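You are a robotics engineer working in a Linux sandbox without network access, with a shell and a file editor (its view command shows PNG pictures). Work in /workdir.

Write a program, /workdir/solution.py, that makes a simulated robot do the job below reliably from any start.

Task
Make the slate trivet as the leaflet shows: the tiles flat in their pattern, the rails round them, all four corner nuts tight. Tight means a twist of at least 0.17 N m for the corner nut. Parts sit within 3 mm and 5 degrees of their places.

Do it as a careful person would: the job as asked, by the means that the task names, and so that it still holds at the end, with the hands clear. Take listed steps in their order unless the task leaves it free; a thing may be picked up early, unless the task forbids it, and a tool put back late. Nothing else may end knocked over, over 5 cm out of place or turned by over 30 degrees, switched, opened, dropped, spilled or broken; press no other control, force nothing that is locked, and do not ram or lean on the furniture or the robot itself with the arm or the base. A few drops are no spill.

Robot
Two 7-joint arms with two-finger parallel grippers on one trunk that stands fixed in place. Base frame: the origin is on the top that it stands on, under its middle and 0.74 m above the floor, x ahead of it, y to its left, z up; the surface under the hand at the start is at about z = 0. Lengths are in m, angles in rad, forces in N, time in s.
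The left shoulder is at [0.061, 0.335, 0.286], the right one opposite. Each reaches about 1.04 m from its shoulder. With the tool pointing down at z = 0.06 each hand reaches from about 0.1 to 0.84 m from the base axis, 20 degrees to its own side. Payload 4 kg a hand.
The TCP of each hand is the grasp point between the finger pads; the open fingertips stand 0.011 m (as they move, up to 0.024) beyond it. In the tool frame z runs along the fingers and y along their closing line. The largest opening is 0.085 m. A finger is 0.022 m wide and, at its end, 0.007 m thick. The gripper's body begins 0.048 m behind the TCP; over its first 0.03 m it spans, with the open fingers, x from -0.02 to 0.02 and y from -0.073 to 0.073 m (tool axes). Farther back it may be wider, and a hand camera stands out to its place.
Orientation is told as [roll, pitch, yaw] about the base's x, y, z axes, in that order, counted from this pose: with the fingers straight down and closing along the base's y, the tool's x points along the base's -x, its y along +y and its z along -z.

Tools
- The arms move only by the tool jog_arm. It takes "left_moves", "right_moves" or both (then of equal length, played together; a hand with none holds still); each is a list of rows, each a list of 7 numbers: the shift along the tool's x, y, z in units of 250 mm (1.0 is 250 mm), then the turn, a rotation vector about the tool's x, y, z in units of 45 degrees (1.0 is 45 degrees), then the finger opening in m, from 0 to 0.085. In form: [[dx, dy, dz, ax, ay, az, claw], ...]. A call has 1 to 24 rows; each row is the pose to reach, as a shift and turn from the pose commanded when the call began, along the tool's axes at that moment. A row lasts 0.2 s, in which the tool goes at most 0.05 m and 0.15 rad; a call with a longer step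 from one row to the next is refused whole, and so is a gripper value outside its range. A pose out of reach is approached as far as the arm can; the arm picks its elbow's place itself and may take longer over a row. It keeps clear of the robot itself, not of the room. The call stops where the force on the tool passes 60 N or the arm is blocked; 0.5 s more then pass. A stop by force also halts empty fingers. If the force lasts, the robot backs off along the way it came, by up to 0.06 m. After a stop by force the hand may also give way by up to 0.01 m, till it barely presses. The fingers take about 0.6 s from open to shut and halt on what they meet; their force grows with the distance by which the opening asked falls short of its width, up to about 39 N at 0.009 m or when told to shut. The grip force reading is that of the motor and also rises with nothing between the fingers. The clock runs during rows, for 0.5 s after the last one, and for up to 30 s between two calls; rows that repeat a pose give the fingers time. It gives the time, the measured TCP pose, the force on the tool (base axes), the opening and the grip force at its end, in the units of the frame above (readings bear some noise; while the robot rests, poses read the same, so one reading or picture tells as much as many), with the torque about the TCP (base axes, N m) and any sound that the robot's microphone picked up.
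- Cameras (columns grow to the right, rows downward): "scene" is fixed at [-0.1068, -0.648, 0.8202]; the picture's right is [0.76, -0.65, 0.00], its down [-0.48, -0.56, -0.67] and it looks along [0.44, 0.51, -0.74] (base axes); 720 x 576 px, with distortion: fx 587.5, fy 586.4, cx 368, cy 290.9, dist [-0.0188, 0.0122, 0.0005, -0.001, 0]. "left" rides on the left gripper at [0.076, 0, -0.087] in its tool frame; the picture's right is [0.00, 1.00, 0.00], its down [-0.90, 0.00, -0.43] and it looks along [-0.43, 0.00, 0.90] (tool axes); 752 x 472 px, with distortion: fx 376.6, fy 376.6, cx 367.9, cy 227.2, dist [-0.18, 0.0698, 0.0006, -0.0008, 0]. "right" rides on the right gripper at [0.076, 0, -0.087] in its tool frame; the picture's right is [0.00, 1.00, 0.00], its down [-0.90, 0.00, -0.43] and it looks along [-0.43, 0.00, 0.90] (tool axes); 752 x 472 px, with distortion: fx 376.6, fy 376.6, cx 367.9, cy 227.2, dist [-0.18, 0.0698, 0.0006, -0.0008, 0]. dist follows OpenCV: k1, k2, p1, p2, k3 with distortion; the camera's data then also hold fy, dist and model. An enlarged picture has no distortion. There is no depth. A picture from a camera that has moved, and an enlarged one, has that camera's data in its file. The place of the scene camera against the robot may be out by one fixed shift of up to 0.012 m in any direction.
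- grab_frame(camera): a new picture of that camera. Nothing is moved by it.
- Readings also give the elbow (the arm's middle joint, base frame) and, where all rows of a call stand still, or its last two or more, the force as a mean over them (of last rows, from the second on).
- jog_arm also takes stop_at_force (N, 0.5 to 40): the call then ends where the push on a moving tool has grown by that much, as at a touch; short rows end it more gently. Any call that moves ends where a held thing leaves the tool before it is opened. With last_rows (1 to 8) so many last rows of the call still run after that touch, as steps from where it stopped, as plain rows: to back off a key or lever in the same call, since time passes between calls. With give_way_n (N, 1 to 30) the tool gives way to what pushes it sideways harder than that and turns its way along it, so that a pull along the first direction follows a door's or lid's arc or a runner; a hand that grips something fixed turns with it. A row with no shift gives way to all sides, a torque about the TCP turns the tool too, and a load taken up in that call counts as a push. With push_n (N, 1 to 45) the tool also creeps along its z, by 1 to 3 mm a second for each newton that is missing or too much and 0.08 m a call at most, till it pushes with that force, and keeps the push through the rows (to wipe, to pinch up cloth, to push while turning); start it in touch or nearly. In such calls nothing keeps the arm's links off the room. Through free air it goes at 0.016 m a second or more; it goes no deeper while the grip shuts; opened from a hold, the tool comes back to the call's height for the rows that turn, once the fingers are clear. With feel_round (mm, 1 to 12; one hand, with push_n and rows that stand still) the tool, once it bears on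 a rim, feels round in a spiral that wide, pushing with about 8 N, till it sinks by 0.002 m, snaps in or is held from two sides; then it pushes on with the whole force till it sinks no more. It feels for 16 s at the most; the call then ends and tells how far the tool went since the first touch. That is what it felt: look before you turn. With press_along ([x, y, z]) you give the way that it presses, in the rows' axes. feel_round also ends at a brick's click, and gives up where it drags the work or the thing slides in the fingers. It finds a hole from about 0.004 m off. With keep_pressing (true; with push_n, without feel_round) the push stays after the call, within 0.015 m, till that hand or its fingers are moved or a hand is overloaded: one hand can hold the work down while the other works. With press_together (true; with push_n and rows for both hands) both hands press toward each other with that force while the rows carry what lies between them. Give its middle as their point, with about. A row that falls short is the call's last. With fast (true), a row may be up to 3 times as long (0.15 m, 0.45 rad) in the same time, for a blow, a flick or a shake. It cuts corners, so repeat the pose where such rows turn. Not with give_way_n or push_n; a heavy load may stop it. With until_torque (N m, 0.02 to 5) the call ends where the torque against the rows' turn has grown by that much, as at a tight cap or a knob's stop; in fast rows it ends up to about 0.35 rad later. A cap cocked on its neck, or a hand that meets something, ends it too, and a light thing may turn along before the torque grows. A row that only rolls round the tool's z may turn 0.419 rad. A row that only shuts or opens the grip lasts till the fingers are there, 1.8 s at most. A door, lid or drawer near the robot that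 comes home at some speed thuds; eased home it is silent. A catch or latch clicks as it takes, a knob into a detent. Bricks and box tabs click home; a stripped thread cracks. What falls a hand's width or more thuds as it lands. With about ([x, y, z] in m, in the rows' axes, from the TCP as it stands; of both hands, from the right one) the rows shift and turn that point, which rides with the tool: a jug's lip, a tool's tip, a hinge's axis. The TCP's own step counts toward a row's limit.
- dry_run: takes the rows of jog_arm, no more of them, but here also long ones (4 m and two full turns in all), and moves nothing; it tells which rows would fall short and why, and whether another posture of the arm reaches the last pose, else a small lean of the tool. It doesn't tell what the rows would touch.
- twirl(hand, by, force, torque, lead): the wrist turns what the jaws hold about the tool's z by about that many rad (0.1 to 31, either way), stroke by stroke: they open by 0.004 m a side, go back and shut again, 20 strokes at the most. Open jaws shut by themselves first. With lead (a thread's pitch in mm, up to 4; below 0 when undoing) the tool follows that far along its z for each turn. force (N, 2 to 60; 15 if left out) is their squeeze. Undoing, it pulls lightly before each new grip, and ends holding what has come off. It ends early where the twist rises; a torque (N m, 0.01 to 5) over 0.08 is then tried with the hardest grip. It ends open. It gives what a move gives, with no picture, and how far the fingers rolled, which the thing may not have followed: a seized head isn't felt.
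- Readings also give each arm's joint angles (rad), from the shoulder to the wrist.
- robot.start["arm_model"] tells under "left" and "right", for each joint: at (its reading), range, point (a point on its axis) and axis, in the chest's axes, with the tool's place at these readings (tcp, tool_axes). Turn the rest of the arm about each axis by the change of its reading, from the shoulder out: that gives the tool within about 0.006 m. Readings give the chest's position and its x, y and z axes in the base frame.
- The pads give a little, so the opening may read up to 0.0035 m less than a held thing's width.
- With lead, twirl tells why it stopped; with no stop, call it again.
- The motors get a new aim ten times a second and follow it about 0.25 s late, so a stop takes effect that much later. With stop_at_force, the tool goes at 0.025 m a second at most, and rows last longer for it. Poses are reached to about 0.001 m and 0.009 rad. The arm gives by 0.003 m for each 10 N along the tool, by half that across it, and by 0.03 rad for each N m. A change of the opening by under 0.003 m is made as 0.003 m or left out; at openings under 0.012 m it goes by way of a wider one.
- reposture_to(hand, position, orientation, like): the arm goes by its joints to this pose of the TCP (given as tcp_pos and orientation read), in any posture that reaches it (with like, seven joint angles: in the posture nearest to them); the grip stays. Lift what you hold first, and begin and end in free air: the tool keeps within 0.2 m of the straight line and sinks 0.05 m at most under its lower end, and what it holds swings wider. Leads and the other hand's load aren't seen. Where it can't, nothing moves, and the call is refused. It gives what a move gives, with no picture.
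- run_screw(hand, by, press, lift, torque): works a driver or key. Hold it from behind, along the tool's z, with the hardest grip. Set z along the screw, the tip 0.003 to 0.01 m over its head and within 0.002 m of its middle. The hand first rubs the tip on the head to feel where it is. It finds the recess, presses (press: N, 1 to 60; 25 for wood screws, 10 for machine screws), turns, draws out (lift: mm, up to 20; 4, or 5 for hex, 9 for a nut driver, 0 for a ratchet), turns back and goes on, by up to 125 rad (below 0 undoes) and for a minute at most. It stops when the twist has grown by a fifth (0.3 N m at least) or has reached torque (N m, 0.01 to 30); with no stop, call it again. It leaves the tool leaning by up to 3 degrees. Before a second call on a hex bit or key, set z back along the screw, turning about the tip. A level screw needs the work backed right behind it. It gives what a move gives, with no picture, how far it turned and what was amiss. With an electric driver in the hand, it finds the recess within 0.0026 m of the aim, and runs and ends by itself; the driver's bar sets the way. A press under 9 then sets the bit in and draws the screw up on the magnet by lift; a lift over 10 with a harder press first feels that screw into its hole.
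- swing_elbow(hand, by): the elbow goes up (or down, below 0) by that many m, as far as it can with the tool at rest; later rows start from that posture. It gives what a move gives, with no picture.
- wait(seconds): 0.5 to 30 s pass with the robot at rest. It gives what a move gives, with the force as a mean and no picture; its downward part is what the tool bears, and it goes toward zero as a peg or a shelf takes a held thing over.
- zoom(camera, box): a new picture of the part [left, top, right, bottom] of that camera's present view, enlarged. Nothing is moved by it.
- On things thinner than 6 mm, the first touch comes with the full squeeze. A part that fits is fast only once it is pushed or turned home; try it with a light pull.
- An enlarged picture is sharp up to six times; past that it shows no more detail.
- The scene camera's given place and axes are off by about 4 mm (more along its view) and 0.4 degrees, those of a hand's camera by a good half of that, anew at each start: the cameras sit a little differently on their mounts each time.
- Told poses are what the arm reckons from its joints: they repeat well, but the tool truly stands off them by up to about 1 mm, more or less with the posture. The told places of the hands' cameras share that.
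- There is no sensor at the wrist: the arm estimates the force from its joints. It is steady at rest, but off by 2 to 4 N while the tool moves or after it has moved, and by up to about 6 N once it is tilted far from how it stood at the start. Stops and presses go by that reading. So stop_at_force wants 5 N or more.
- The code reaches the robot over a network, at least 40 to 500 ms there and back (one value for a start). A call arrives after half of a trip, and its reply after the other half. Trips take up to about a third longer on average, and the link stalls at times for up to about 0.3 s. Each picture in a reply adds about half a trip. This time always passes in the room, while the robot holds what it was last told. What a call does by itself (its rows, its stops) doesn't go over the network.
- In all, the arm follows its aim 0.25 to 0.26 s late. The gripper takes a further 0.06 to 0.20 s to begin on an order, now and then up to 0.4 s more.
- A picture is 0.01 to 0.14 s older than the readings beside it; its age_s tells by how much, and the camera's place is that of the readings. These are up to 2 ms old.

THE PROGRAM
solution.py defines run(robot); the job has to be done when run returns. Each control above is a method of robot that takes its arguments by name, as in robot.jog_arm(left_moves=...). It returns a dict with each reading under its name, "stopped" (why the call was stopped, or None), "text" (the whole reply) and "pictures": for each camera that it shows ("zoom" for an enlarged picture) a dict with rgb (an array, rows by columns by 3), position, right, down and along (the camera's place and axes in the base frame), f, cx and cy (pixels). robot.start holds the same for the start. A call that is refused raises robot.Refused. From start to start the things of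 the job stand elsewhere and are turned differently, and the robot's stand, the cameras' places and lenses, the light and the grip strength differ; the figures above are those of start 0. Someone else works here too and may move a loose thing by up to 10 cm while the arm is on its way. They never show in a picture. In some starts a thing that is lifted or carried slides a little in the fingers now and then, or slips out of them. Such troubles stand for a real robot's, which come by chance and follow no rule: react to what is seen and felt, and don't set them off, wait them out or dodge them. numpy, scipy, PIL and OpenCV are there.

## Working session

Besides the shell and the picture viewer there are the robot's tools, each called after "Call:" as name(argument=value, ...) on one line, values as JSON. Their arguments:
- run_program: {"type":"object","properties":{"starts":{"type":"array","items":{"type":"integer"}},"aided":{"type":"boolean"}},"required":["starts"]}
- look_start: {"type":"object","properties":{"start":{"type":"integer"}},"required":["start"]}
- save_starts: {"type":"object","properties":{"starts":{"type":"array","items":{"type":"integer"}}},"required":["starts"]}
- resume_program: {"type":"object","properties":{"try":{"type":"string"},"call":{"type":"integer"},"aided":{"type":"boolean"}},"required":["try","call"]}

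Start 0 reads:
clock: 0.0
left_tcp_pos: [0.4479, 0.1035, 0.2623]
left_orientation: [0.0, 0.001, 0.0]
left_ft_force: [0.0, 0.0, 0.0]
left_torque: [0.0, 0.0, 0.0]
left_opening: 0.0853
left_grip_force: 0.1
left_joint angles: [0.173, 0.426, -0.524, 1.527, 0.218, 1.248, 2.414]
left_elbow: [0.23, 0.307, 0.67]
right_tcp_pos: [0.3963, -0.3716, 0.3181]
right_orientation: [0.0, 0.0, 0.0]
right_ft_force: [0.0, 0.0, 0.0]
right_torque: [0.0, 0.0, 0.0]
right_opening: 0.0853
right_grip_force: 0.2
right_joint angles: [1.908, -0.688, 1.281, 1.766, 0.654, 1.599, 2.457]
right_elbow: [0.1559, -0.5739, 0.615]
chest position: [-0.0001, -0.0, 0.2857]
chest axes: [[1.0, 0.0, 0.0], [0.0, 1.0, 0.0], [0.0, 0.0, 1.0]]
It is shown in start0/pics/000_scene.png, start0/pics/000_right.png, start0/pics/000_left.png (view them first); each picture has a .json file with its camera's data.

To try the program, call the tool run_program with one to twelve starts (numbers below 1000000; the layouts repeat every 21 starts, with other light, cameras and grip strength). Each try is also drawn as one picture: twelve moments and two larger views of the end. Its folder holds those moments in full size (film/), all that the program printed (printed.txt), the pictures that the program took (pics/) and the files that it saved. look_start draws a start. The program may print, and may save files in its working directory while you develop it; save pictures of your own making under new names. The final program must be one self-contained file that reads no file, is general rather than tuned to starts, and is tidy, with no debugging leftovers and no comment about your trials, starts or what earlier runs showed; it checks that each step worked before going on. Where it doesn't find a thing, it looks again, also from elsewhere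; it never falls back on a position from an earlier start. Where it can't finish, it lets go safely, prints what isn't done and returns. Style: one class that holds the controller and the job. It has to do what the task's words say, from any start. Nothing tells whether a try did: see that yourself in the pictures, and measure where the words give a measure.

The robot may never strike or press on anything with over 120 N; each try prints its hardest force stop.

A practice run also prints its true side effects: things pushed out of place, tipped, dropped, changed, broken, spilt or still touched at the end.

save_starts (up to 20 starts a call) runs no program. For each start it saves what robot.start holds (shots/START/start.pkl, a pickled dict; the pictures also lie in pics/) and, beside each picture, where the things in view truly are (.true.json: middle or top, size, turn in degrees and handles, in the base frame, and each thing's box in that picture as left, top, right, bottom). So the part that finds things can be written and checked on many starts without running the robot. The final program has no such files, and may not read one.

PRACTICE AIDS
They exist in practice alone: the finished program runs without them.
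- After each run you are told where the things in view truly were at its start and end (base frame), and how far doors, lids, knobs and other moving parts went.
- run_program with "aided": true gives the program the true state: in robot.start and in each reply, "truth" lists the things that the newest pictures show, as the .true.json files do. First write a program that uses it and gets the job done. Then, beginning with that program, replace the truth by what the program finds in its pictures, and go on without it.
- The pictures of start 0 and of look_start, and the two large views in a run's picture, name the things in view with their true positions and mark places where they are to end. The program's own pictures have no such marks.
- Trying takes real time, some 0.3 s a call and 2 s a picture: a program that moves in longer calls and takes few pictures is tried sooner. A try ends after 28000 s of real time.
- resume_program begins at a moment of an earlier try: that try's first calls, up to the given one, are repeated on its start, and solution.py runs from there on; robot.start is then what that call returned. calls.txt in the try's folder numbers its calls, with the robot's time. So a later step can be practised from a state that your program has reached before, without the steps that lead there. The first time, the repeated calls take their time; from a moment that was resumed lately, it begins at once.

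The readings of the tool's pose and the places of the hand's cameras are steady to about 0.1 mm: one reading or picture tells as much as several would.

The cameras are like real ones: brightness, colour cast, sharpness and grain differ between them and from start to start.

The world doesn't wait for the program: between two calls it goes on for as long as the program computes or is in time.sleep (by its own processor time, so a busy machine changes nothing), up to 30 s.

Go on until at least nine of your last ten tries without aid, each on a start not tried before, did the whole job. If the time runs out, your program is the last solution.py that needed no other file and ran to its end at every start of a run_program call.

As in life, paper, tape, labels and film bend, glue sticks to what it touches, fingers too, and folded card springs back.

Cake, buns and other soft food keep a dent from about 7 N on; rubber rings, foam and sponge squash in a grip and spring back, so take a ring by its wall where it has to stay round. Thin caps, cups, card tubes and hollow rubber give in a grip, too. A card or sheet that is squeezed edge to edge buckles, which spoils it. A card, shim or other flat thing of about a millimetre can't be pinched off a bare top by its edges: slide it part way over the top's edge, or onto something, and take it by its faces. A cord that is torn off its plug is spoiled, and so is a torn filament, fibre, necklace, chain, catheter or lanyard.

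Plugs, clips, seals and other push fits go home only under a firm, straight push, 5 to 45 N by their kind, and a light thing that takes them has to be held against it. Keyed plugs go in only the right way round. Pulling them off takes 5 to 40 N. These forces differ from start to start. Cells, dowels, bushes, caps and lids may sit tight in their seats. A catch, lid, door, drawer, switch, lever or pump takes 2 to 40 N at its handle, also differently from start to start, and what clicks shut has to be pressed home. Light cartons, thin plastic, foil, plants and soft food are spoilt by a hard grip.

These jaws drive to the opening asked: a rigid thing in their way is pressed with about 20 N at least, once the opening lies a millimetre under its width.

```bash
cd /workdir; ls -laR . | head -50; cat start0/pics/*.json; nproc; free -g; python3 -V
```

```text
.:
total 16
drwxr-xr-x  4 agent agent 4096 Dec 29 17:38 .
drwxr-xr-x 22 root  root  4096 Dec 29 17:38 ..
drwxr-xr-x  2 agent agent 4096 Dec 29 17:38 pics
drwxr-xr-x  3 agent agent 4096 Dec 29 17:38 start0

./pics:
total 8
drwxr-xr-x 2 agent agent 4096 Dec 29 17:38 .
drwxr-xr-x 4 agent agent 4096 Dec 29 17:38 ..

./start0:
total 12
drwxr-xr-x 3 agent agent 4096 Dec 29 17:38 .
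drwxr-xr-x 4 agent agent 4096 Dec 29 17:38 ..
drwxr-xr-x 2 agent agent 4096 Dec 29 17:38 pics

./start0/pics:
total 1564
drwxr-xr-x 2 agent agent   4096 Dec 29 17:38 .
drwxr-xr-x 3 agent agent   4096 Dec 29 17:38 ..
-rw-r--r-- 1 agent agent    272 Jan  1  1970 000_left.json
-rw-r--r-- 1 agent agent 482859 Jan  1  1970 000_left.png
-rw-r--r-- 1 agent agent    271 Jan  1  1970 000_right.json
-rw-r--r-- 1 agent agent 413708 Jan  1  1970 000_right.png
-rw-r--r-- 1 agent agent    275 Jan  1  1970 000_scene.json
-rw-r--r-- 1 agent agent 679838 Jan  1  1970 000_scene.png
{"position": [0.3716, 0.1033, 0.3493], "right": [-0.0002, 1.0, 0.001], "down": [0.9036, -0.0002, 0.4284], "along": [0.4284, 0.0011, -0.9036], "f": 376.6, "cx": 367.9, "cy": 227.2, "fy": 376.6, "dist": [-0.18, 0.0698, 0.0006, -0.0008, 0], "model": "radial", "age_s": 0.052}{"position": [0.3201, -0.3723, 0.4054], "right": [0.0001, 1.0, 0.0013], "down": [0.903, -0.0007, 0.4297], "along": [0.4297, 0.0011, -0.903], "f": 376.6, "cx": 367.9, "cy": 227.2, "fy": 376.6, "dist": [-0.18, 0.0698, 0.0006, -0.0008, 0], "model": "radial", "age_s": 0.053}{"position": [-0.1068, -0.648, 0.8202], "right": [0.7567, -0.6537, 0.0], "down": [-0.4838, -0.56, -0.6725], "along": [0.4396, 0.5089, -0.7401], "f": 587.5, "cx": 368.0, "cy": 290.9, "fy": 586.4, "dist": [-0.0188, 0.0122, 0.0005, -0.001, 0], "model": "radial", "age_s": 0.108}2
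               total        used        free      shared  buff/cache   available
Mem:               3           0           3           0           0           3
Swap:              0           0           0
Python 3.13.15
```

View /workdir/start0/pics/000_scene.png

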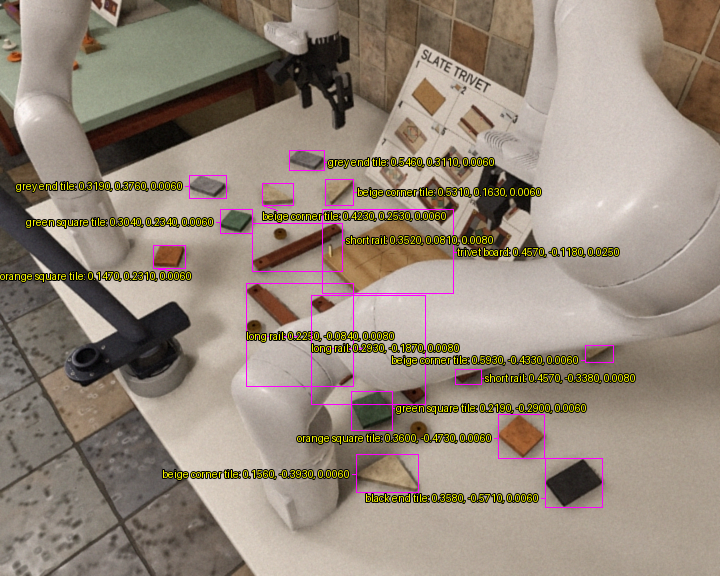

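View /workdir/start0/pics/000_right.png

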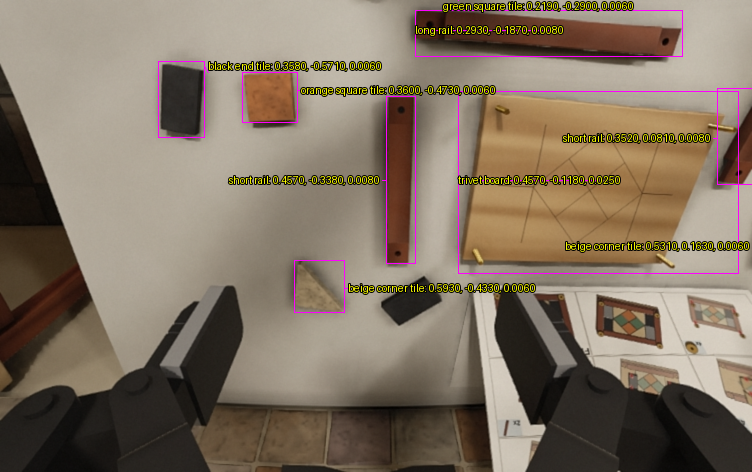

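View /workdir/start0/pics/000_left.png

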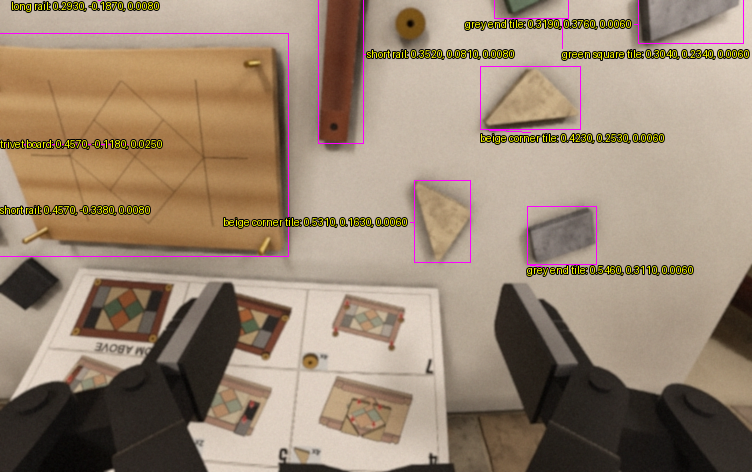

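Call:
save_starts(starts=[0,1,2,3,4,5,6,7,8,9,10,11,12,13,14,15,16,17,18,19])

```text
shots/0: start.pkl, pics/000_scene.true.json, pics/000_right.true.json, pics/000_left.true.json
shots/1: start.pkl, pics/000_scene.true.json, pics/000_right.true.json, pics/000_left.true.json
shots/2: start.pkl, pics/000_scene.true.json, pics/000_right.true.json, pics/000_left.true.json
shots/3: start.pkl, pics/000_scene.true.json, pics/000_right.true.json, pics/000_left.true.json
shots/4: start.pkl, pics/000_scene.true.json, pics/000_right.true.json, pics/000_left.true.json
shots/5: start.pkl, pics/000_scene.true.json, pics/000_right.true.json, pics/000_left.true.json
shots/6: start.pkl, pics/000_scene.true.json, pics/000_right.true.json, pics/000_left.true.json
shots/7: start.pkl, pics/000_scene.true.json, pics/000_right.true.json, pics/000_left.true.json
shots/8: start.pkl, pics/000_scene.true.json, pics/000_right.true.json, pics/000_left.true.json
shots/9: start.pkl, pics/000_scene.true.json, pics/000_right.true.json, pics/000_left.true.json
shots/10: start.pkl, pics/000_scene.true.json, pics/000_right.true.json, pics/000_left.true.json
shots/11: start.pkl, pics/000_scene.true.json, pics/000_right.true.json, pics/000_left.true.json
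shots/12: start.pkl, pics/000_scene.true.json, pics/000_right.true.json, pics/000_left.true.json
shots/13: start.pkl, pics/000_scene.true.json, pics/000_right.true.json, pics/000_left.true.json
shots/14: start.pkl, pics/000_scene.true.json, pics/000_right.true.json, pics/000_left.true.json
shots/15: start.pkl, pics/000_scene.true.json, pics/000_right.true.json, pics/000_left.true.json
shots/16: start.pkl, pics/000_scene.true.json, pics/000_right.true.json, pics/000_left.true.json
shots/17: start.pkl, pics/000_scene.true.json, pics/000_right.true.json, pics/000_left.true.json
shots/18: start.pkl, pics/000_scene.true.json, pics/000_right.true.json, pics/000_left.true.json
shots/19: start.pkl, pics/000_scene.true.json, pics/000_right.true.json, pics/000_left.true.json
```

Call:
look_start(start=1)

```text
clock: 0.0
left_tcp_pos: [0.4157, 0.1963, 0.3189]
left_orientation: [0.0, 0.0, 0.0]
left_ft_force: [0.0, 0.0, 0.0]
left_torque: [0.0, 0.0, 0.0]
left_opening: 0.0851
left_grip_force: 0.1
left_joint angles: [-0.066, 0.215, -0.525, 1.609, 0.11, 1.347, 2.669]
left_elbow: [0.1458, 0.3421, 0.6981]
right_tcp_pos: [0.4921, -0.2307, 0.2698]
right_orientation: [0.002, -0.002, -0.002]
right_ft_force: [0.0, 0.0, 0.0]
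right_torque: [0.0, 0.0, 0.0]
right_opening: 0.0851
right_grip_force: 0.0
right_joint angles: [-0.435, 0.569, -1.08, 1.522, 0.508, 1.354, 2.45]
right_elbow: [0.258, -0.431, 0.6431]
chest position: [-0.0, -0.0001, 0.2858]
chest axes: [[1.0, 0.0, 0.0], [0.0, 1.0, 0.0], [0.0, 0.0, 1.0]]
pictures: runs/002_start1/pics/000_scene.png, runs/002_start1/pics/000_right.png, runs/002_start1/pics/000_left.png
```

```bash
cd /workdir; ls -R shots/0 runs; cat shots/0/pics/000_scene.true.json; echo; cat shots/0/pics/000_left.true.json; echo; python3 -c "
import pickle
d=pickle.load(open('shots/0/start.pkl','rb'))
for k,v in d.items():
    if k=='pictures':
        for c,p in v.items(): print(c,{a:(b if a!='rgb' else b.shape) for a,b in p.items()})
    else: print(k,v)
"; pip list 2>/dev/null
```

```text
runs:
002_start1

runs/002_start1:
pics

runs/002_start1/pics:
000_left.json
000_left.png
000_right.json
000_right.png
000_scene.json
000_scene.png

shots/0:
pics
start.pkl

shots/0/pics:
000_left.json
000_left.png
000_left.true.json
000_right.json
000_right.png
000_right.true.json
000_scene.json
000_scene.png
000_scene.true.json
{"time_s": 0.0, "things": [{"name": "trivet board", "centre": [0.457, -0.118, 0.025], "size": [0.276, 0.192, 0.049], "yaw": -92.0, "tilt": 0, "foot_top_z": [0.0, 0.049], "box": [322, 209, 453, 293]}, {"name": "long rail", "centre": [0.225, -0.084, 0.008], "size": [0.276, 0.026, 0.016], "yaw": -90.0, "tilt": 0, "foot_top_z": [0.0, 0.016], "box": [246, 283, 353, 386]}, {"name": "short rail", "centre": [0.352, 0.081, 0.008], "size": [0.192, 0.026, 0.016], "yaw": -6.0, "tilt": 0, "foot_top_z": [0.0, 0.016], "box": [252, 223, 342, 271]}, {"name": "long rail", "centre": [0.293, -0.187, 0.008], "size": [0.276, 0.026, 0.016], "yaw": -91.0, "tilt": 0, "foot_top_z": [0.0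, 0.016], "box": [311, 295, 425, 404]}, {"name": "short rail", "centre": [0.457, -0.338, 0.008], "size": [0.192, 0.026, 0.016], "yaw": 0.0, "tilt": 0, "foot_top_z": [0.0, 0.016], "box": [455, 369, 481, 384]}, {"name": "orange square tile", "centre": [0.147, 0.231, 0.006], "size": [0.048, 0.048, 0.012], "yaw": -135.0, "tilt": 0, "foot_top_z": [0.0, 0.012], "box": [153, 245, 185, 268]}, {"name": "orange square tile", "centre": [0.36, -0.473, 0.006], "size": [0.048, 0.048, 0.012], "yaw": 91.0, "tilt": 0, "foot_top_z": [0.0, 0.012], "box": [498, 414, 544, 458]}, {"name": "green square tile", "centre": [0.219, -0.29, 0.006], "size": [0.048, 0.048, 0.012], "yaw": -108.0, "tilt": 0, "foot_top_z": [0.0, 0.012], "box": [351, 391, 392, 430]}, {"name": "green square tile", "centre": [0.304, 0.234, 0.006], "size": [0.048, 0.048, 0.012], "yaw": 27.0, "tilt": 0, "foot_top_z": [0.0, 0.012], "box": [220, 209, 252, 233]}, {"name": "beige corner tile", "centre": [0.531, 0.163, 0.006], "size": [0.064, 0.064, 0.012], "yaw": -117.0, "tilt": 0, "foot_top_z": [0.0, 0.012], "box": [325, 179, 353, 205]}, {"name": "beige corner tile", "centre": [0.593, -0.433, 0.006], "size": [0.064, 0.064, 0.012], "yaw": 80.0, "tilt": 0, "foot_top_z": [0.0, 0.012], "box": [585, 345, 613, 362]}, {"name": "beige corner tile", "centre": [0.156, -0.393, 0.006], "size": [0.064, 0.064, 0.012], "yaw": 171.0, "tilt": 0, "foot_top_z": [0.0, 0.012], "box": [356, 454, 418, 492]}, {"name": "beige corner tile", "centre": [0.423, 0.253, 0.006], "size": [0.064, 0.064, 0.012], "yaw": -37.0, "tilt": 0, "foot_top_z": [0.0, 0.012], "box": [262, 183, 293, 205]}, {"name": "black end tile", "centre": [0.358, -0.571, 0.006], "size": [0.041, 0.069, 0.012], "yaw": -103.0, "tilt": 0, "foot_top_z": [0.0, 0.012], "box": [545, 458, 602, 507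]}, {"name": "grey end tile", "centre": [0.319, 0.376, 0.006], "size": [0.041, 0.069, 0.012], "yaw": -157.0, "tilt": 0, "foot_top_z": [0.0, 0.012], "box": [189, 175, 226, 198]}, {"name": "grey end tile", "centre": [0.546, 0.311, 0.006], "size": [0.041, 0.069, 0.012], "yaw": -159.0, "tilt": 0, "foot_top_z": [0.0, 0.012], "box": [289, 150, 324, 170]}]}
{"time_s": 0.0, "things": [{"name": "trivet board", "centre": [0.457, -0.118, 0.025], "size": [0.276, 0.192, 0.049], "yaw": -92.0, "tilt": 0, "foot_top_z": [0.0, 0.049], "box": [-33, 33, 288, 256]}, {"name": "long rail", "centre": [0.225, -0.084, 0.008], "size": [0.276, 0.026, 0.016], "yaw": -90.0, "tilt": 0, "foot_top_z": [0.0, 0.016]}, {"name": "short rail", "centre": [0.352, 0.081, 0.008], "size": [0.192, 0.026, 0.016], "yaw": -6.0, "tilt": 0, "foot_top_z": [0.0, 0.016], "box": [318, -30, 363, 143]}, {"name": "long rail", "centre": [0.293, -0.187, 0.008], "size": [0.276, 0.026, 0.016], "yaw": -91.0, "tilt": 0, "foot_top_z": [0.0, 0.016], "box": [11, -24, 189, -17]}, {"name": "short rail", "centre": [0.457, -0.338, 0.008], "size": [0.192, 0.026, 0.016], "yaw": 0.0, "tilt": 0, "foot_top_z": [0.0, 0.016], "box": [-28, 177, -3, 242]}, {"name": "orange square tile", "centre": [0.147, 0.231, 0.006], "size": [0.048, 0.048, 0.012], "yaw": -135.0, "tilt": 0, "foot_top_z": [0.0, 0.012]}, {"name": "orange square tile", "centre": [0.36, -0.473, 0.006], "size": [0.048, 0.048, 0.012], "yaw": 91.0, "tilt": 0, "foot_top_z": [0.0, 0.012]}, {"name": "green square tile", "centre": [0.219, -0.29, 0.006], "size": [0.048, 0.048, 0.012], "yaw": -108.0, "tilt": 0, "foot_top_z": [0.0, 0.012]}, {"name": "green square tile", "centre": [0.304, 0.234, 0.006], "size": [0.048, 0.048, 0.012], "yaw": 27.0, "tilt": 0, "foot_top_z": [0.0, 0.012], "box": [494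, -27, 568, 18]}, {"name": "beige corner tile", "centre": [0.531, 0.163, 0.006], "size": [0.064, 0.064, 0.012], "yaw": -117.0, "tilt": 0, "foot_top_z": [0.0, 0.012], "box": [414, 180, 470, 262]}, {"name": "beige corner tile", "centre": [0.593, -0.433, 0.006], "size": [0.064, 0.064, 0.012], "yaw": 80.0, "tilt": 0, "foot_top_z": [0.0, 0.012]}, {"name": "beige corner tile", "centre": [0.156, -0.393, 0.006], "size": [0.064, 0.064, 0.012], "yaw": 171.0, "tilt": 0, "foot_top_z": [0.0, 0.012]}, {"name": "beige corner tile", "centre": [0.423, 0.253, 0.006], "size": [0.064, 0.064, 0.012], "yaw": -37.0, "tilt": 0, "foot_top_z": [0.0, 0.012], "box": [480, 66, 580, 129]}, {"name": "black end tile", "centre": [0.358, -0.571, 0.006], "size": [0.041, 0.069, 0.012], "yaw": -103.0, "tilt": 0, "foot_top_z": [0.0, 0.012]}, {"name": "grey end tile", "centre": [0.319, 0.376, 0.006], "size": [0.041, 0.069, 0.012], "yaw": -157.0, "tilt": 0, "foot_top_z": [0.0, 0.012], "box": [638, -24, 743, 43]}, {"name": "grey end tile", "centre": [0.546, 0.311, 0.006], "size": [0.041, 0.069, 0.012], "yaw": -159.0, "tilt": 0, "foot_top_z": [0.0, 0.012], "box": [527, 206, 596, 264]}]}
stopped None
text clock: 0.0
left_tcp_pos: [0.4479, 0.1035, 0.2623]
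left_orientation: [0.0, 0.001, 0.0]
left_ft_force: [0.0, 0.0, 0.0]
left_torque: [0.0, 0.0, 0.0]
left_opening: 0.0853
left_grip_force: 0.1
left_joint angles: [0.173, 0.426, -0.524, 1.527, 0.218, 1.248, 2.414]
left_elbow: [0.23, 0.307, 0.67]
right_tcp_pos: [0.3963, -0.3716, 0.3181]
right_orientation: [0.0, 0.0, 0.0]
right_ft_force: [0.0, 0.0, 0.0]
right_torque: [0.0, 0.0, 0.0]
right_opening: 0.0853
right_grip_force: 0.2
right_joint angles: [1.908, -0.688, 1.281, 1.766, 0.654, 1.599, 2.457]
right_elbow: [0.1559, -0.5739, 0.615]
chest position: [-0.0001, -0.0, 0.2857]
chest axes: [[1.0, 0.0, 0.0], [0.0, 1.0, 0.0], [0.0, 0.0, 1.0]]
clock 0.0
left_tcp_pos [0.4479, 0.1035, 0.2623]
left_orientation [0.0, 0.001, 0.0]
left_ft_force [0.0, 0.0, 0.0]
left_torque [0.0, 0.0, 0.0]
left_opening 0.0853
left_grip_force 0.1
left_joint angles [0.173, 0.426, -0.524, 1.527, 0.218, 1.248, 2.414]
left_elbow [0.23, 0.307, 0.67]
right_tcp_pos [0.3963, -0.3716, 0.3181]
right_orientation [0.0, 0.0, 0.0]
right_ft_force [0.0, 0.0, 0.0]
right_torque [0.0, 0.0, 0.0]
right_opening 0.0853
right_grip_force 0.2
right_joint angles [1.908, -0.688, 1.281, 1.766, 0.654, 1.599, 2.457]
right_elbow [0.1559, -0.5739, 0.615]
chest position [-0.0001, -0.0, 0.2857]
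chest axes [[1.0, 0.0, 0.0], [0.0, 1.0, 0.0], [0.0, 0.0, 1.0]]
scene {'position': array([-0.1068, -0.648 ,  0.8202]), 'right': array([ 0.7567, -0.6537,  0.    ]), 'down': array([-0.4838, -0.56  , -0.6725]), 'along': array([ 0.4396,  0.5089, -0.7401]), 'f': 587.5, 'cx': 368.0, 'cy': 290.9, 'fy': 586.4, 'dist': array([-0.0188,  0.0122,  0.0005, -0.001 ,  0.    ]), 'model': 'radial', 'age_s': 0.108, 'rgb': (576, 720, 3)}
right {'position': array([ 0.3201, -0.3723,  0.4054]), 'right': array([1.0e-04, 1.0e+00, 1.3e-03]), 'down': array([ 9.030e-01, -7.000e-04,  4.297e-01]), 'along': array([ 0.4297,  0.0011, -0.903 ]), 'f': 376.6, 'cx': 367.9, 'cy': 227.2, 'fy': 376.6, 'dist': array([-0.18  ,  0.0698,  0.0006, -0.0008,  0.    ]), 'model': 'radial', 'age_s': 0.053, 'rgb': (472, 752, 3)}
left {'position': array([0.3716, 0.1033, 0.3493]), 'right': array([-2.e-04,  1.e+00,  1.e-03]), 'down': array([ 9.036e-01, -2.000e-04,  4.284e-01]), 'along': array([ 0.4284,  0.0011, -0.9036]), 'f': 376.6, 'cx': 367.9, 'cy': 227.2, 'fy': 376.6, 'dist': array([-0.18  ,  0.0698,  0.0006, -0.0008,  0.    ]), 'model': 'radial', 'age_s': 0.052, 'rgb': (472, 752, 3)}
arm_model {'left': {'at': [0.17226, 0.42603, -0.5236, 1.52646, 0.21869, 1.24861, 2.41414], 'range': [[-3.05433, 3.05433], [-2.19911, 2.19911], [-3.05433, 3.05433], [0.03491, 2.53073], [-3.05433, 3.05433], [-2.04204, 2.04204], [-3.05433, 3.05433]], 'point': [[0.06, 0.33, -0.1283], [0.0609, 0.3353, 0.0], [0.1477, 0.3267, 0.1916], [0.2295, 0.3068, 0.3845], [0.3734, 0.1705, 0.3197], [0.4483, 0.1036, 0.2861], [0.448, 0.1034, 0.1186]], 'axis': [[0.0, 0.0, -1.0], [0.1715, 0.9852, 0.0], [0.4072, -0.0709, 0.9106], [0.5971, 0.7751, -0.2067], [0.7085, -0.6303, -0.3173], [0.6644, 0.7473, -0.001], [-0.0012, -0.0003, -1.0]], 'slides': [False, False, False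, False, False, False, False], 'tcp': [0.4479, 0.1034, -0.0234], 'tool_axes': [[-1.0, -0.0007, 0.0012], [-0.0007, 1.0, -0.0003], [-0.0012, -0.0003, -1.0]]}, 'right': {'at': [1.90799, -0.68696, 1.28125, 1.76575, 0.6538, 1.59872, 2.45812], 'range': [[-3.05433, 3.05433], [-2.19911, 2.19911], [-3.05433, 3.05433], [0.03491, 2.53073], [-3.05433, 3.05433], [-2.04204, 2.04204], [-3.05433, 3.05433]], 'point': [[0.06, -0.33, -0.1283], [0.0651, -0.3282, 0.0], [0.1152, -0.452, 0.1627], [0.1561, -0.5741, 0.3292], [0.3143, -0.4386, 0.3389], [0.3963, -0.3716, 0.3419], [0.3962, -0.3715, 0.1744]], 'axis': [[0.0, 0.0, 1.0], [-0.9437, -0.3308, 0.0], [-0.2098, 0.5985, -0.7732], [-0.5145, 0.6049, 0.6078], [-0.775, -0.6313, -0.0278], [-0.6315, 0.7754, -0.0002], [0.0, 0.0002, 1.0]], 'slides': [False, False, False, False, False, False, False], 'tcp': [0.3962, -0.3716, 0.0324], 'tool_axes': [[-1.0, -0.0001, 0.0], [-0.0001, 1.0, -0.0002], [0.0, -0.0002, -1.0]]}}
```

View /workdir/runs/002_start1/pics/000_scene.png

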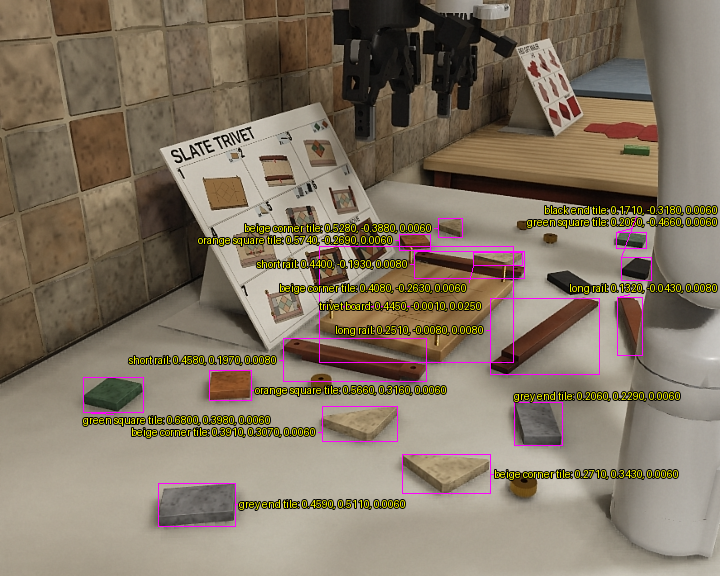

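```bash
cd /workdir; mkdir -p tmp; cat > tmp/sheet.py <<'E'
import pickle,numpy as np,cv2,json
from PIL import Image
ims=[]
for s in range(20):
    d=pickle.load(open(f'shots/{s}/start.pkl','rb'))
    p=d['pictures']['scene']
    print(s,p['position'],p['along'],p['f'],p['rgb'].shape,'|',[ (d['pictures'][c]['rgb'].shape,d['pictures'][c]['f']) for c in ('left','right')], d['left_tcp_pos'],d['right_tcp_pos'],d['left_elbow'],d['chest position'])
    im=cv2.resize(p['rgb'],(480,384),interpolation=cv2.INTER_AREA)
    cv2.putText(im,str(s),(5,25),0,1,(255,255,0),2)
    ims.append(im)
for k in range(2):
    a=ims[k*12:k*12+12]
    while len(a)%4: a.append(np.zeros_like(ims[0]))
    Image.fromarray(np.vstack([np.hstack(a[i:i+4]) for i in range(0,len(a),4)])).save(f'tmp/sheet{k}.png')
E
python3 tmp/sheet.py; python3 -c "import cv2,scipy,numpy;print(cv2.__version__,scipy.__version__,numpy.__version__)"
```

```text
0 [-0.1068 -0.648   0.8202] [ 0.4396  0.5089 -0.7401] 587.5 (576, 720, 3) | [((472, 752, 3), 376.6), ((472, 752, 3), 376.6)] [0.4479, 0.1035, 0.2623] [0.3963, -0.3716, 0.3181] [0.23, 0.307, 0.67] [-0.0001, -0.0, 0.2857]
1 [0.0606 0.9491 0.476 ] [ 0.4149 -0.8183 -0.3978] 730.8 (576, 720, 3) | [((472, 752, 3), 376.6), ((472, 752, 3), 376.6)] [0.4157, 0.1963, 0.3189] [0.4921, -0.2307, 0.2698] [0.1458, 0.3421, 0.6981] [-0.0, -0.0001, 0.2858]
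2 [-0.4745 -0.6749  1.0583] [ 0.5713  0.4255 -0.7018] 766.5 (576, 720, 3) | [((472, 752, 3), 376.6), ((472, 752, 3), 376.6)] [0.4438, 0.1201, 0.2948] [0.4609, -0.2882, 0.3149] [0.2128, 0.3211, 0.678] [0.0001, 0.0002, 0.2858]
3 [-0.448   0.8325  0.8691] [ 0.6236 -0.5502 -0.5552] 766.5 (576, 720, 3) | [((472, 752, 3), 376.6), ((472, 752, 3), 376.6)] [0.4485, 0.1019, 0.2627] [0.4931, -0.2285, 0.2578] [0.2309, 0.3072, 0.6699] [0.0, 0.0001, 0.286]
4 [-0.2573  0.4363  1.2239] [ 0.4719 -0.3617 -0.804 ] 766.5 (576, 720, 3) | [((472, 752, 3), 376.6), ((472, 752, 3), 376.6)] [0.5431, -0.0335, 0.3229] [0.4944, -0.542, 0.2508] [0.294, 0.1539, 0.5879] [-0.0, 0.0, 0.2859]
5 [1.1593 0.4481 0.9224] [-0.5378 -0.339  -0.7719] 634.2 (576, 720, 3) | [((472, 752, 3), 376.6), ((472, 752, 3), 376.6)] [0.4068, 0.2155, 0.3046] [0.4436, -0.1226, 0.3236] [0.217, 0.4641, 0.6522] [-0.0002, -0.0001, 0.2857]
6 [-0.4183  1.1749  1.2529] [ 0.4415 -0.6236 -0.6451] 766.5 (576, 720, 3) | [((472, 752, 3), 376.6), ((472, 752, 3), 376.6)] [0.4373, 0.1419, 0.3295] [0.4788, -0.2576, 0.2768] [0.1809, 0.318, 0.6889] [0.0001, -0.0, 0.2859]
7 [-0.2969  0.3119  0.7219] [ 0.6368 -0.3886 -0.6659] 519.3 (576, 720, 3) | [((472, 752, 3), 376.6), ((472, 752, 3), 376.6)] [0.3749, 0.0366, 0.2783] [0.3692, -0.274, 0.3454] [0.1599, 0.2439, 0.6851] [0.0001, 0.0, 0.2858]
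8 [-0.1573  1.0567  1.0592] [ 0.3536 -0.6139 -0.7058] 766.5 (576, 720, 3) | [((472, 752, 3), 376.6), ((472, 752, 3), 376.6)] [0.5, 0.3835, 0.3099] [0.4567, -0.0479, 0.26] [0.227, 0.232, 0.6588] [-0.0, -0.0001, 0.2859]
9 [ 0.0539 -0.9126  0.3436] [ 0.4174  0.8571 -0.3019] 671.8 (576, 720, 3) | [((472, 752, 3), 376.6), ((472, 752, 3), 376.6)] [0.4773, 0.2599, 0.3353] [0.5181, -0.2559, 0.2887] [0.206, 0.418, 0.6711] [-0.0003, -0.0, 0.2857]
10 [ 0.0292 -0.0345  1.0772] [ 0.293   0.086  -0.9522] 640.3 (576, 720, 3) | [((472, 752, 3), 376.6), ((472, 752, 3), 376.6)] [0.4368, 0.1442, 0.3016] [0.4858, -0.2436, 0.3305] [0.2081, 0.348, 0.6799] [-0.0, 0.0, 0.2857]
11 [ 0.4179 -1.3793  0.8282] [ 0.1025  0.8409 -0.5313] 766.5 (576, 720, 3) | [((472, 752, 3), 376.6), ((472, 752, 3), 376.6)] [0.4455, 0.1131, 0.2801] [0.4769, -0.2622, 0.313] [0.2229, 0.3179, 0.6742] [0.0001, -0.0001, 0.2858]
12 [-0.0612 -0.0398  1.1031] [ 0.334  -0.0974 -0.9375] 644.9 (576, 720, 3) | [((472, 752, 3), 376.6), ((472, 752, 3), 376.6)] [0.3744, 0.0342, 0.273] [0.4037, -0.3646, 0.3213] [0.169, 0.249, 0.6838] [-0.0001, -0.0, 0.2858]
13 [ 0.719  -1.5771  1.1549] [-0.1291  0.7684 -0.6268] 766.5 (576, 720, 3) | [((472, 752, 3), 376.6), ((472, 752, 3), 376.6)] [0.3652, 0.0891, 0.3515] [0.4581, -0.2923, 0.2799] [0.139, 0.3041, 0.6981] [-0.0, -0.0, 0.2857]
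14 [-0.0141 -0.5019  0.9384] [ 0.3336  0.467  -0.8189] 524.3 (576, 720, 3) | [((472, 752, 3), 376.6), ((472, 752, 3), 376.6)] [0.4664, 0.2794, 0.3448] [0.4936, -0.228, 0.3076] [0.1959, 0.439, 0.6691] [-0.0001, -0.0, 0.2858]
15 [1.1553 0.2819 0.806 ] [-0.6134 -0.3208 -0.7217] 521.8 (576, 720, 3) | [((472, 752, 3), 376.6), ((472, 752, 3), 376.6)] [0.4386, 0.1377, 0.2549] [0.4286, -0.166, 0.2784] [0.2201, 0.3351, 0.675] [-0.0002, -0.0001, 0.2859]
16 [-0.0209  0.3948  0.989 ] [ 0.3276 -0.486  -0.8102] 508.7 (576, 720, 3) | [((472, 752, 3), 376.6), ((472, 752, 3), 376.6)] [0.5418, 0.0285, 0.325] [0.3704, -0.5059, 0.322] [0.3051, 0.2329, 0.6139] [0.0, 0.0, 0.2858]
17 [ 0.0804 -0.1546  1.1297] [ 0.251   0.1223 -0.9602] 651.2 (576, 720, 3) | [((472, 752, 3), 376.6), ((472, 752, 3), 376.6)] [0.4471, 0.1104, 0.2456] [0.47, -0.2728, 0.2947] [0.2268, 0.3028, 0.6711] [0.0, -0.0, 0.286]
18 [-0.5404  0.1309  0.9975] [ 0.721  -0.1779 -0.6697] 766.5 (576, 720, 3) | [((472, 752, 3), 376.6), ((472, 752, 3), 376.6)] [0.5404, 0.0581, 0.3189] [0.5081, -0.4042, 0.2988] [0.289, 0.247, 0.629] [0.0001, -0.0001, 0.2858]
19 [-0.0087  0.8729  0.8641] [ 0.2385 -0.6496 -0.7219] 585.2 (576, 720, 3) | [((472, 752, 3), 376.6), ((472, 752, 3), 376.6)] [0.5098, 0.3651, 0.3277] [0.4458, -0.114, 0.2836] [0.2191, 0.2471, 0.6669] [-0.0001, 0.0, 0.2858]
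4.12.0 1.16.1 2.3.5
```

View /workdir/tmp/sheet0.png

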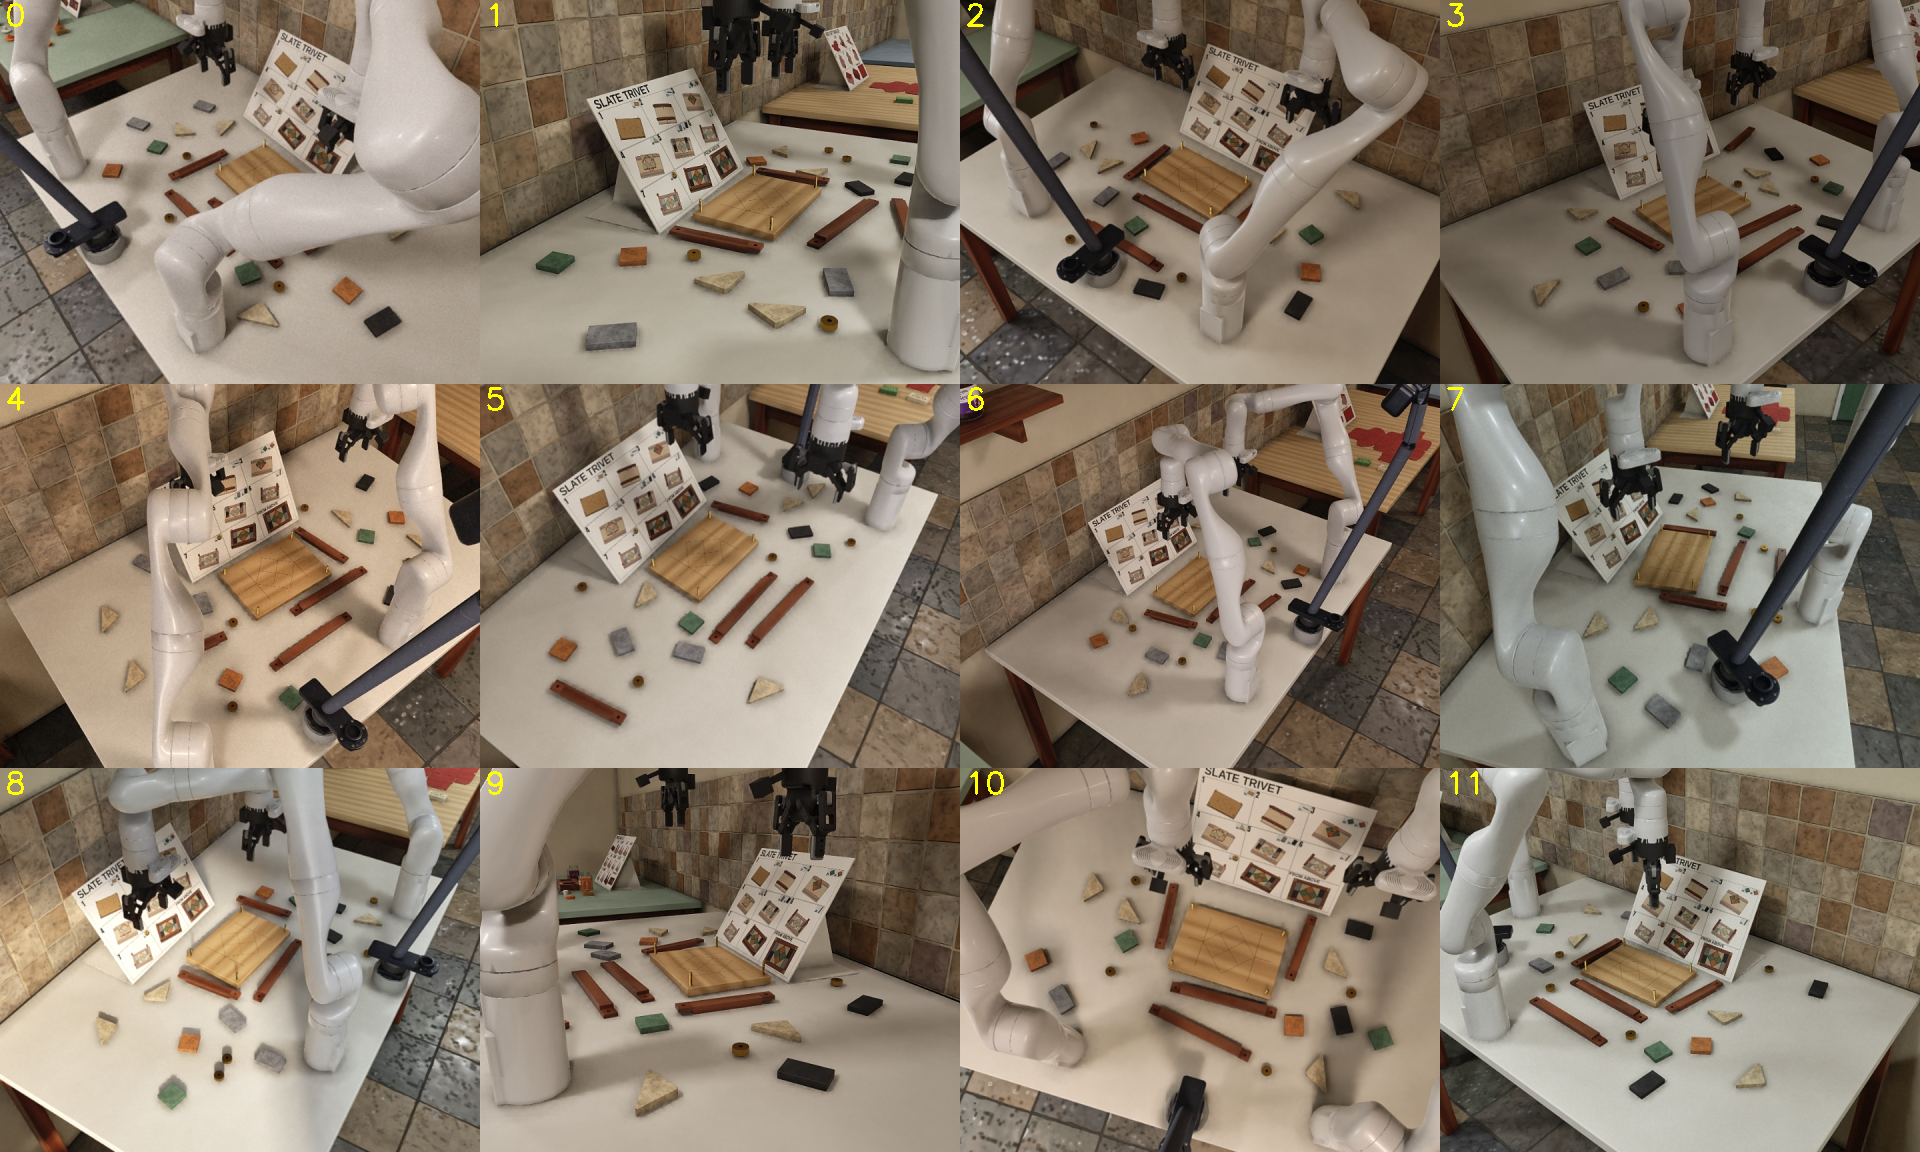

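View /workdir/tmp/sheet1.png

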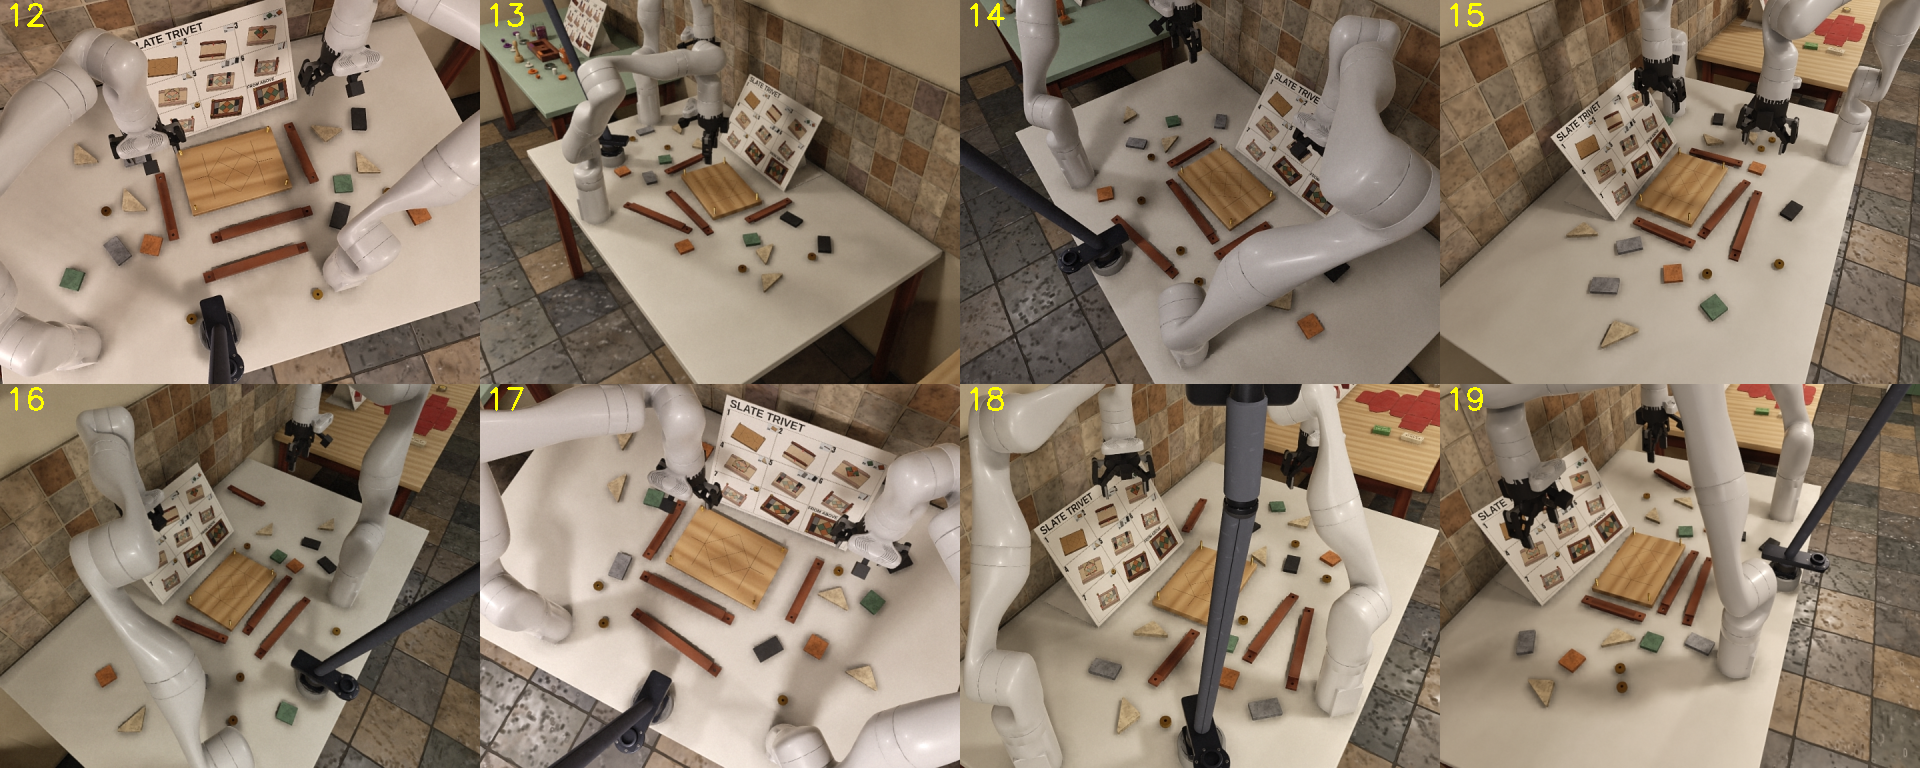

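```bash
cd /workdir; cat > tmp/lay.py <<'E'
import json,glob,numpy as np,cv2
from PIL import Image
ims=[]
for s in range(20):
    T={}
    for f in glob.glob(f'shots/{s}/pics/*.true.json'):
        for t in json.load(open(f))['things']:
            T[(t['name'],tuple(t['centre']))]=t
    im=np.full((300,480,3),255,np.uint8)
    P=lambda p:(int(240-p[1]*320),int(280-p[0]*320))
    cv2.circle(im,P((0,0)),14,(0,0,0),1);cv2.circle(im,P((.06,.33)),15,(0,0,0),1);cv2.circle(im,P((.06,-.33)),15,(0,0,0),1)
    for t in T.values():
        a=np.radians(t['yaw']);u=np.array([np.cos(a),np.sin(a)]);v=np.array([-u[1],u[0]]);c=np.array(t['centre'][:2]);w,h=t['size'][:2]
        pts=np.array([P(c+i*w/2*u+j*h/2*v) for i,j in((1,1),(1,-1),(-1,-1),(-1,1))])
        col={'o':(255,120,0),'b':(0,0,0),'g':(0,160,0),'t':(200,160,60),'l':(150,30,30),'s':(150,30,30),'c':(255,0,255)}.get(t['name'][0],(255,0,255))
        if t['name'].startswith('grey'):col=(150,150,150)
        if t['name'].startswith('beige'):col=(200,200,100)
        cv2.polylines(im,[pts],True,col,2)
    cv2.putText(im,f'{s} n={len(T)}',(5,20),0,.6,(0,0,255),2)
    cv2.rectangle(im,(0,0),(479,299),(0,0,0))
    ims.append(im)
    b=[t for t in T.values() if t['name']=='trivet board'][0]
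    print(s,b['centre'],b['yaw'],b['size'],sorted(set((t['name'],tuple(t['size'])) for t in T.values())) if s<3 else '')
Image.fromarray(np.vstack([np.hstack(ims[i:i+4]) for i in range(0,20,4)])).save('tmp/lay.png')
E
python3 tmp/lay.py
cat > solution.py <<'E'
import numpy as np
from PIL import Image
def run(robot):
    r=robot.zoom(camera='scene',box=[150,90,400,360])
    print(r['text']); print({k:v for k,v in r['pictures']['zoom'].items() if k!='rgb'}, r['pictures']['zoom']['rgb'].shape)
    for t in robot.start.get('truth',[]): print(t)
    r=robot.reposture_to(hand='right',position=[0.35,-0.45,0.3],orientation=[0,0,0])
    print(r['text'])
    r=robot.reposture_to(hand='left',position=[0.42,0.0,0.25],orientation=[0,-0.6,0])
    print(r['text'])
    r=robot.grab_frame(camera='left')
    print(r['text'],r.keys())
    for box in ([180,0,380,160],[380,0,580,160],[180,150,380,310],[380,150,580,310],[280,70,480,230]):
        r=robot.zoom(camera='left',box=box)
    r=robot.jog_arm(left_moves=[[0,0,-.1,0,0,0,.085]])
    print(r['text'],r.keys(),r['pictures'].keys())
E
```

```text
0 [0.457, -0.118, 0.025] -92.0 [0.276, 0.192, 0.049] [('beige corner tile', (0.064, 0.064, 0.012)), ('black end tile', (0.041, 0.069, 0.012)), ('green square tile', (0.048, 0.048, 0.012)), ('grey end tile', (0.041, 0.069, 0.012)), ('long rail', (0.276, 0.026, 0.016)), ('orange square tile', (0.048, 0.048, 0.012)), ('short rail', (0.192, 0.026, 0.016)), ('trivet board', (0.276, 0.192, 0.049))]
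1 [0.445, -0.001, 0.025] -93.0 [0.276, 0.192, 0.049] [('beige corner tile', (0.064, 0.064, 0.012)), ('black end tile', (0.041, 0.069, 0.012)), ('green square tile', (0.048, 0.048, 0.012)), ('grey end tile', (0.041, 0.069, 0.012)), ('long rail', (0.276, 0.026, 0.016)), ('orange square tile', (0.048, 0.048, 0.012)), ('short rail', (0.192, 0.026, 0.016)), ('trivet board', (0.276, 0.192, 0.049))]
2 [0.403, 0.01, 0.025] -93.0 [0.276, 0.192, 0.049] [('beige corner tile', (0.064, 0.064, 0.012)), ('black end tile', (0.041, 0.069, 0.012)), ('green square tile', (0.048, 0.048, 0.012)), ('grey end tile', (0.041, 0.069, 0.012)), ('long rail', (0.276, 0.026, 0.016)), ('orange square tile', (0.048, 0.048, 0.012)), ('short rail', (0.192, 0.026, 0.016)), ('trivet board', (0.276, 0.192, 0.049))]
3 [0.437, 0.022, 0.025] -90.0 [0.276, 0.192, 0.049] 
4 [0.419, -0.197, 0.025] -92.0 [0.276, 0.192, 0.049] 
5 [0.49, -0.049, 0.025] 174.0 [0.276, 0.192, 0.049] 
6 [0.447, 0.022, 0.025] -91.0 [0.276, 0.192, 0.049] 
7 [0.449, -0.117, 0.025] -45.0 [0.276, 0.192, 0.049] 
8 [0.438, 0.098, 0.025] -95.0 [0.276, 0.192, 0.049] 
9 [0.455, 0.008, 0.025] -91.0 [0.276, 0.192, 0.049] 
10 [0.412, 0.011, 0.025] -92.0 [0.276, 0.192, 0.049] 
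11 [0.436, -0.131, 0.025] -42.0 [0.276, 0.192, 0.049] 
12 [0.402, -0.14, 0.025] -89.0 [0.276, 0.192, 0.049] 
13 [0.454, -0.126, 0.025] -53.0 [0.276, 0.192, 0.049] 
14 [0.43, 0.011, 0.025] -88.0 [0.276, 0.192, 0.049] 
15 [0.444, -0.088, 0.025] 180.0 [0.276, 0.192, 0.049] 
16 [0.388, -0.141, 0.025] -91.0 [0.276, 0.192, 0.049] 
17 [0.427, 0.008, 0.025] -93.0 [0.276, 0.192, 0.049] 
18 [0.496, -0.135, 0.025] -41.0 [0.276, 0.192, 0.049] 
19 [0.421, 0.105, 0.025] -90.0 [0.276, 0.192, 0.049] 
```

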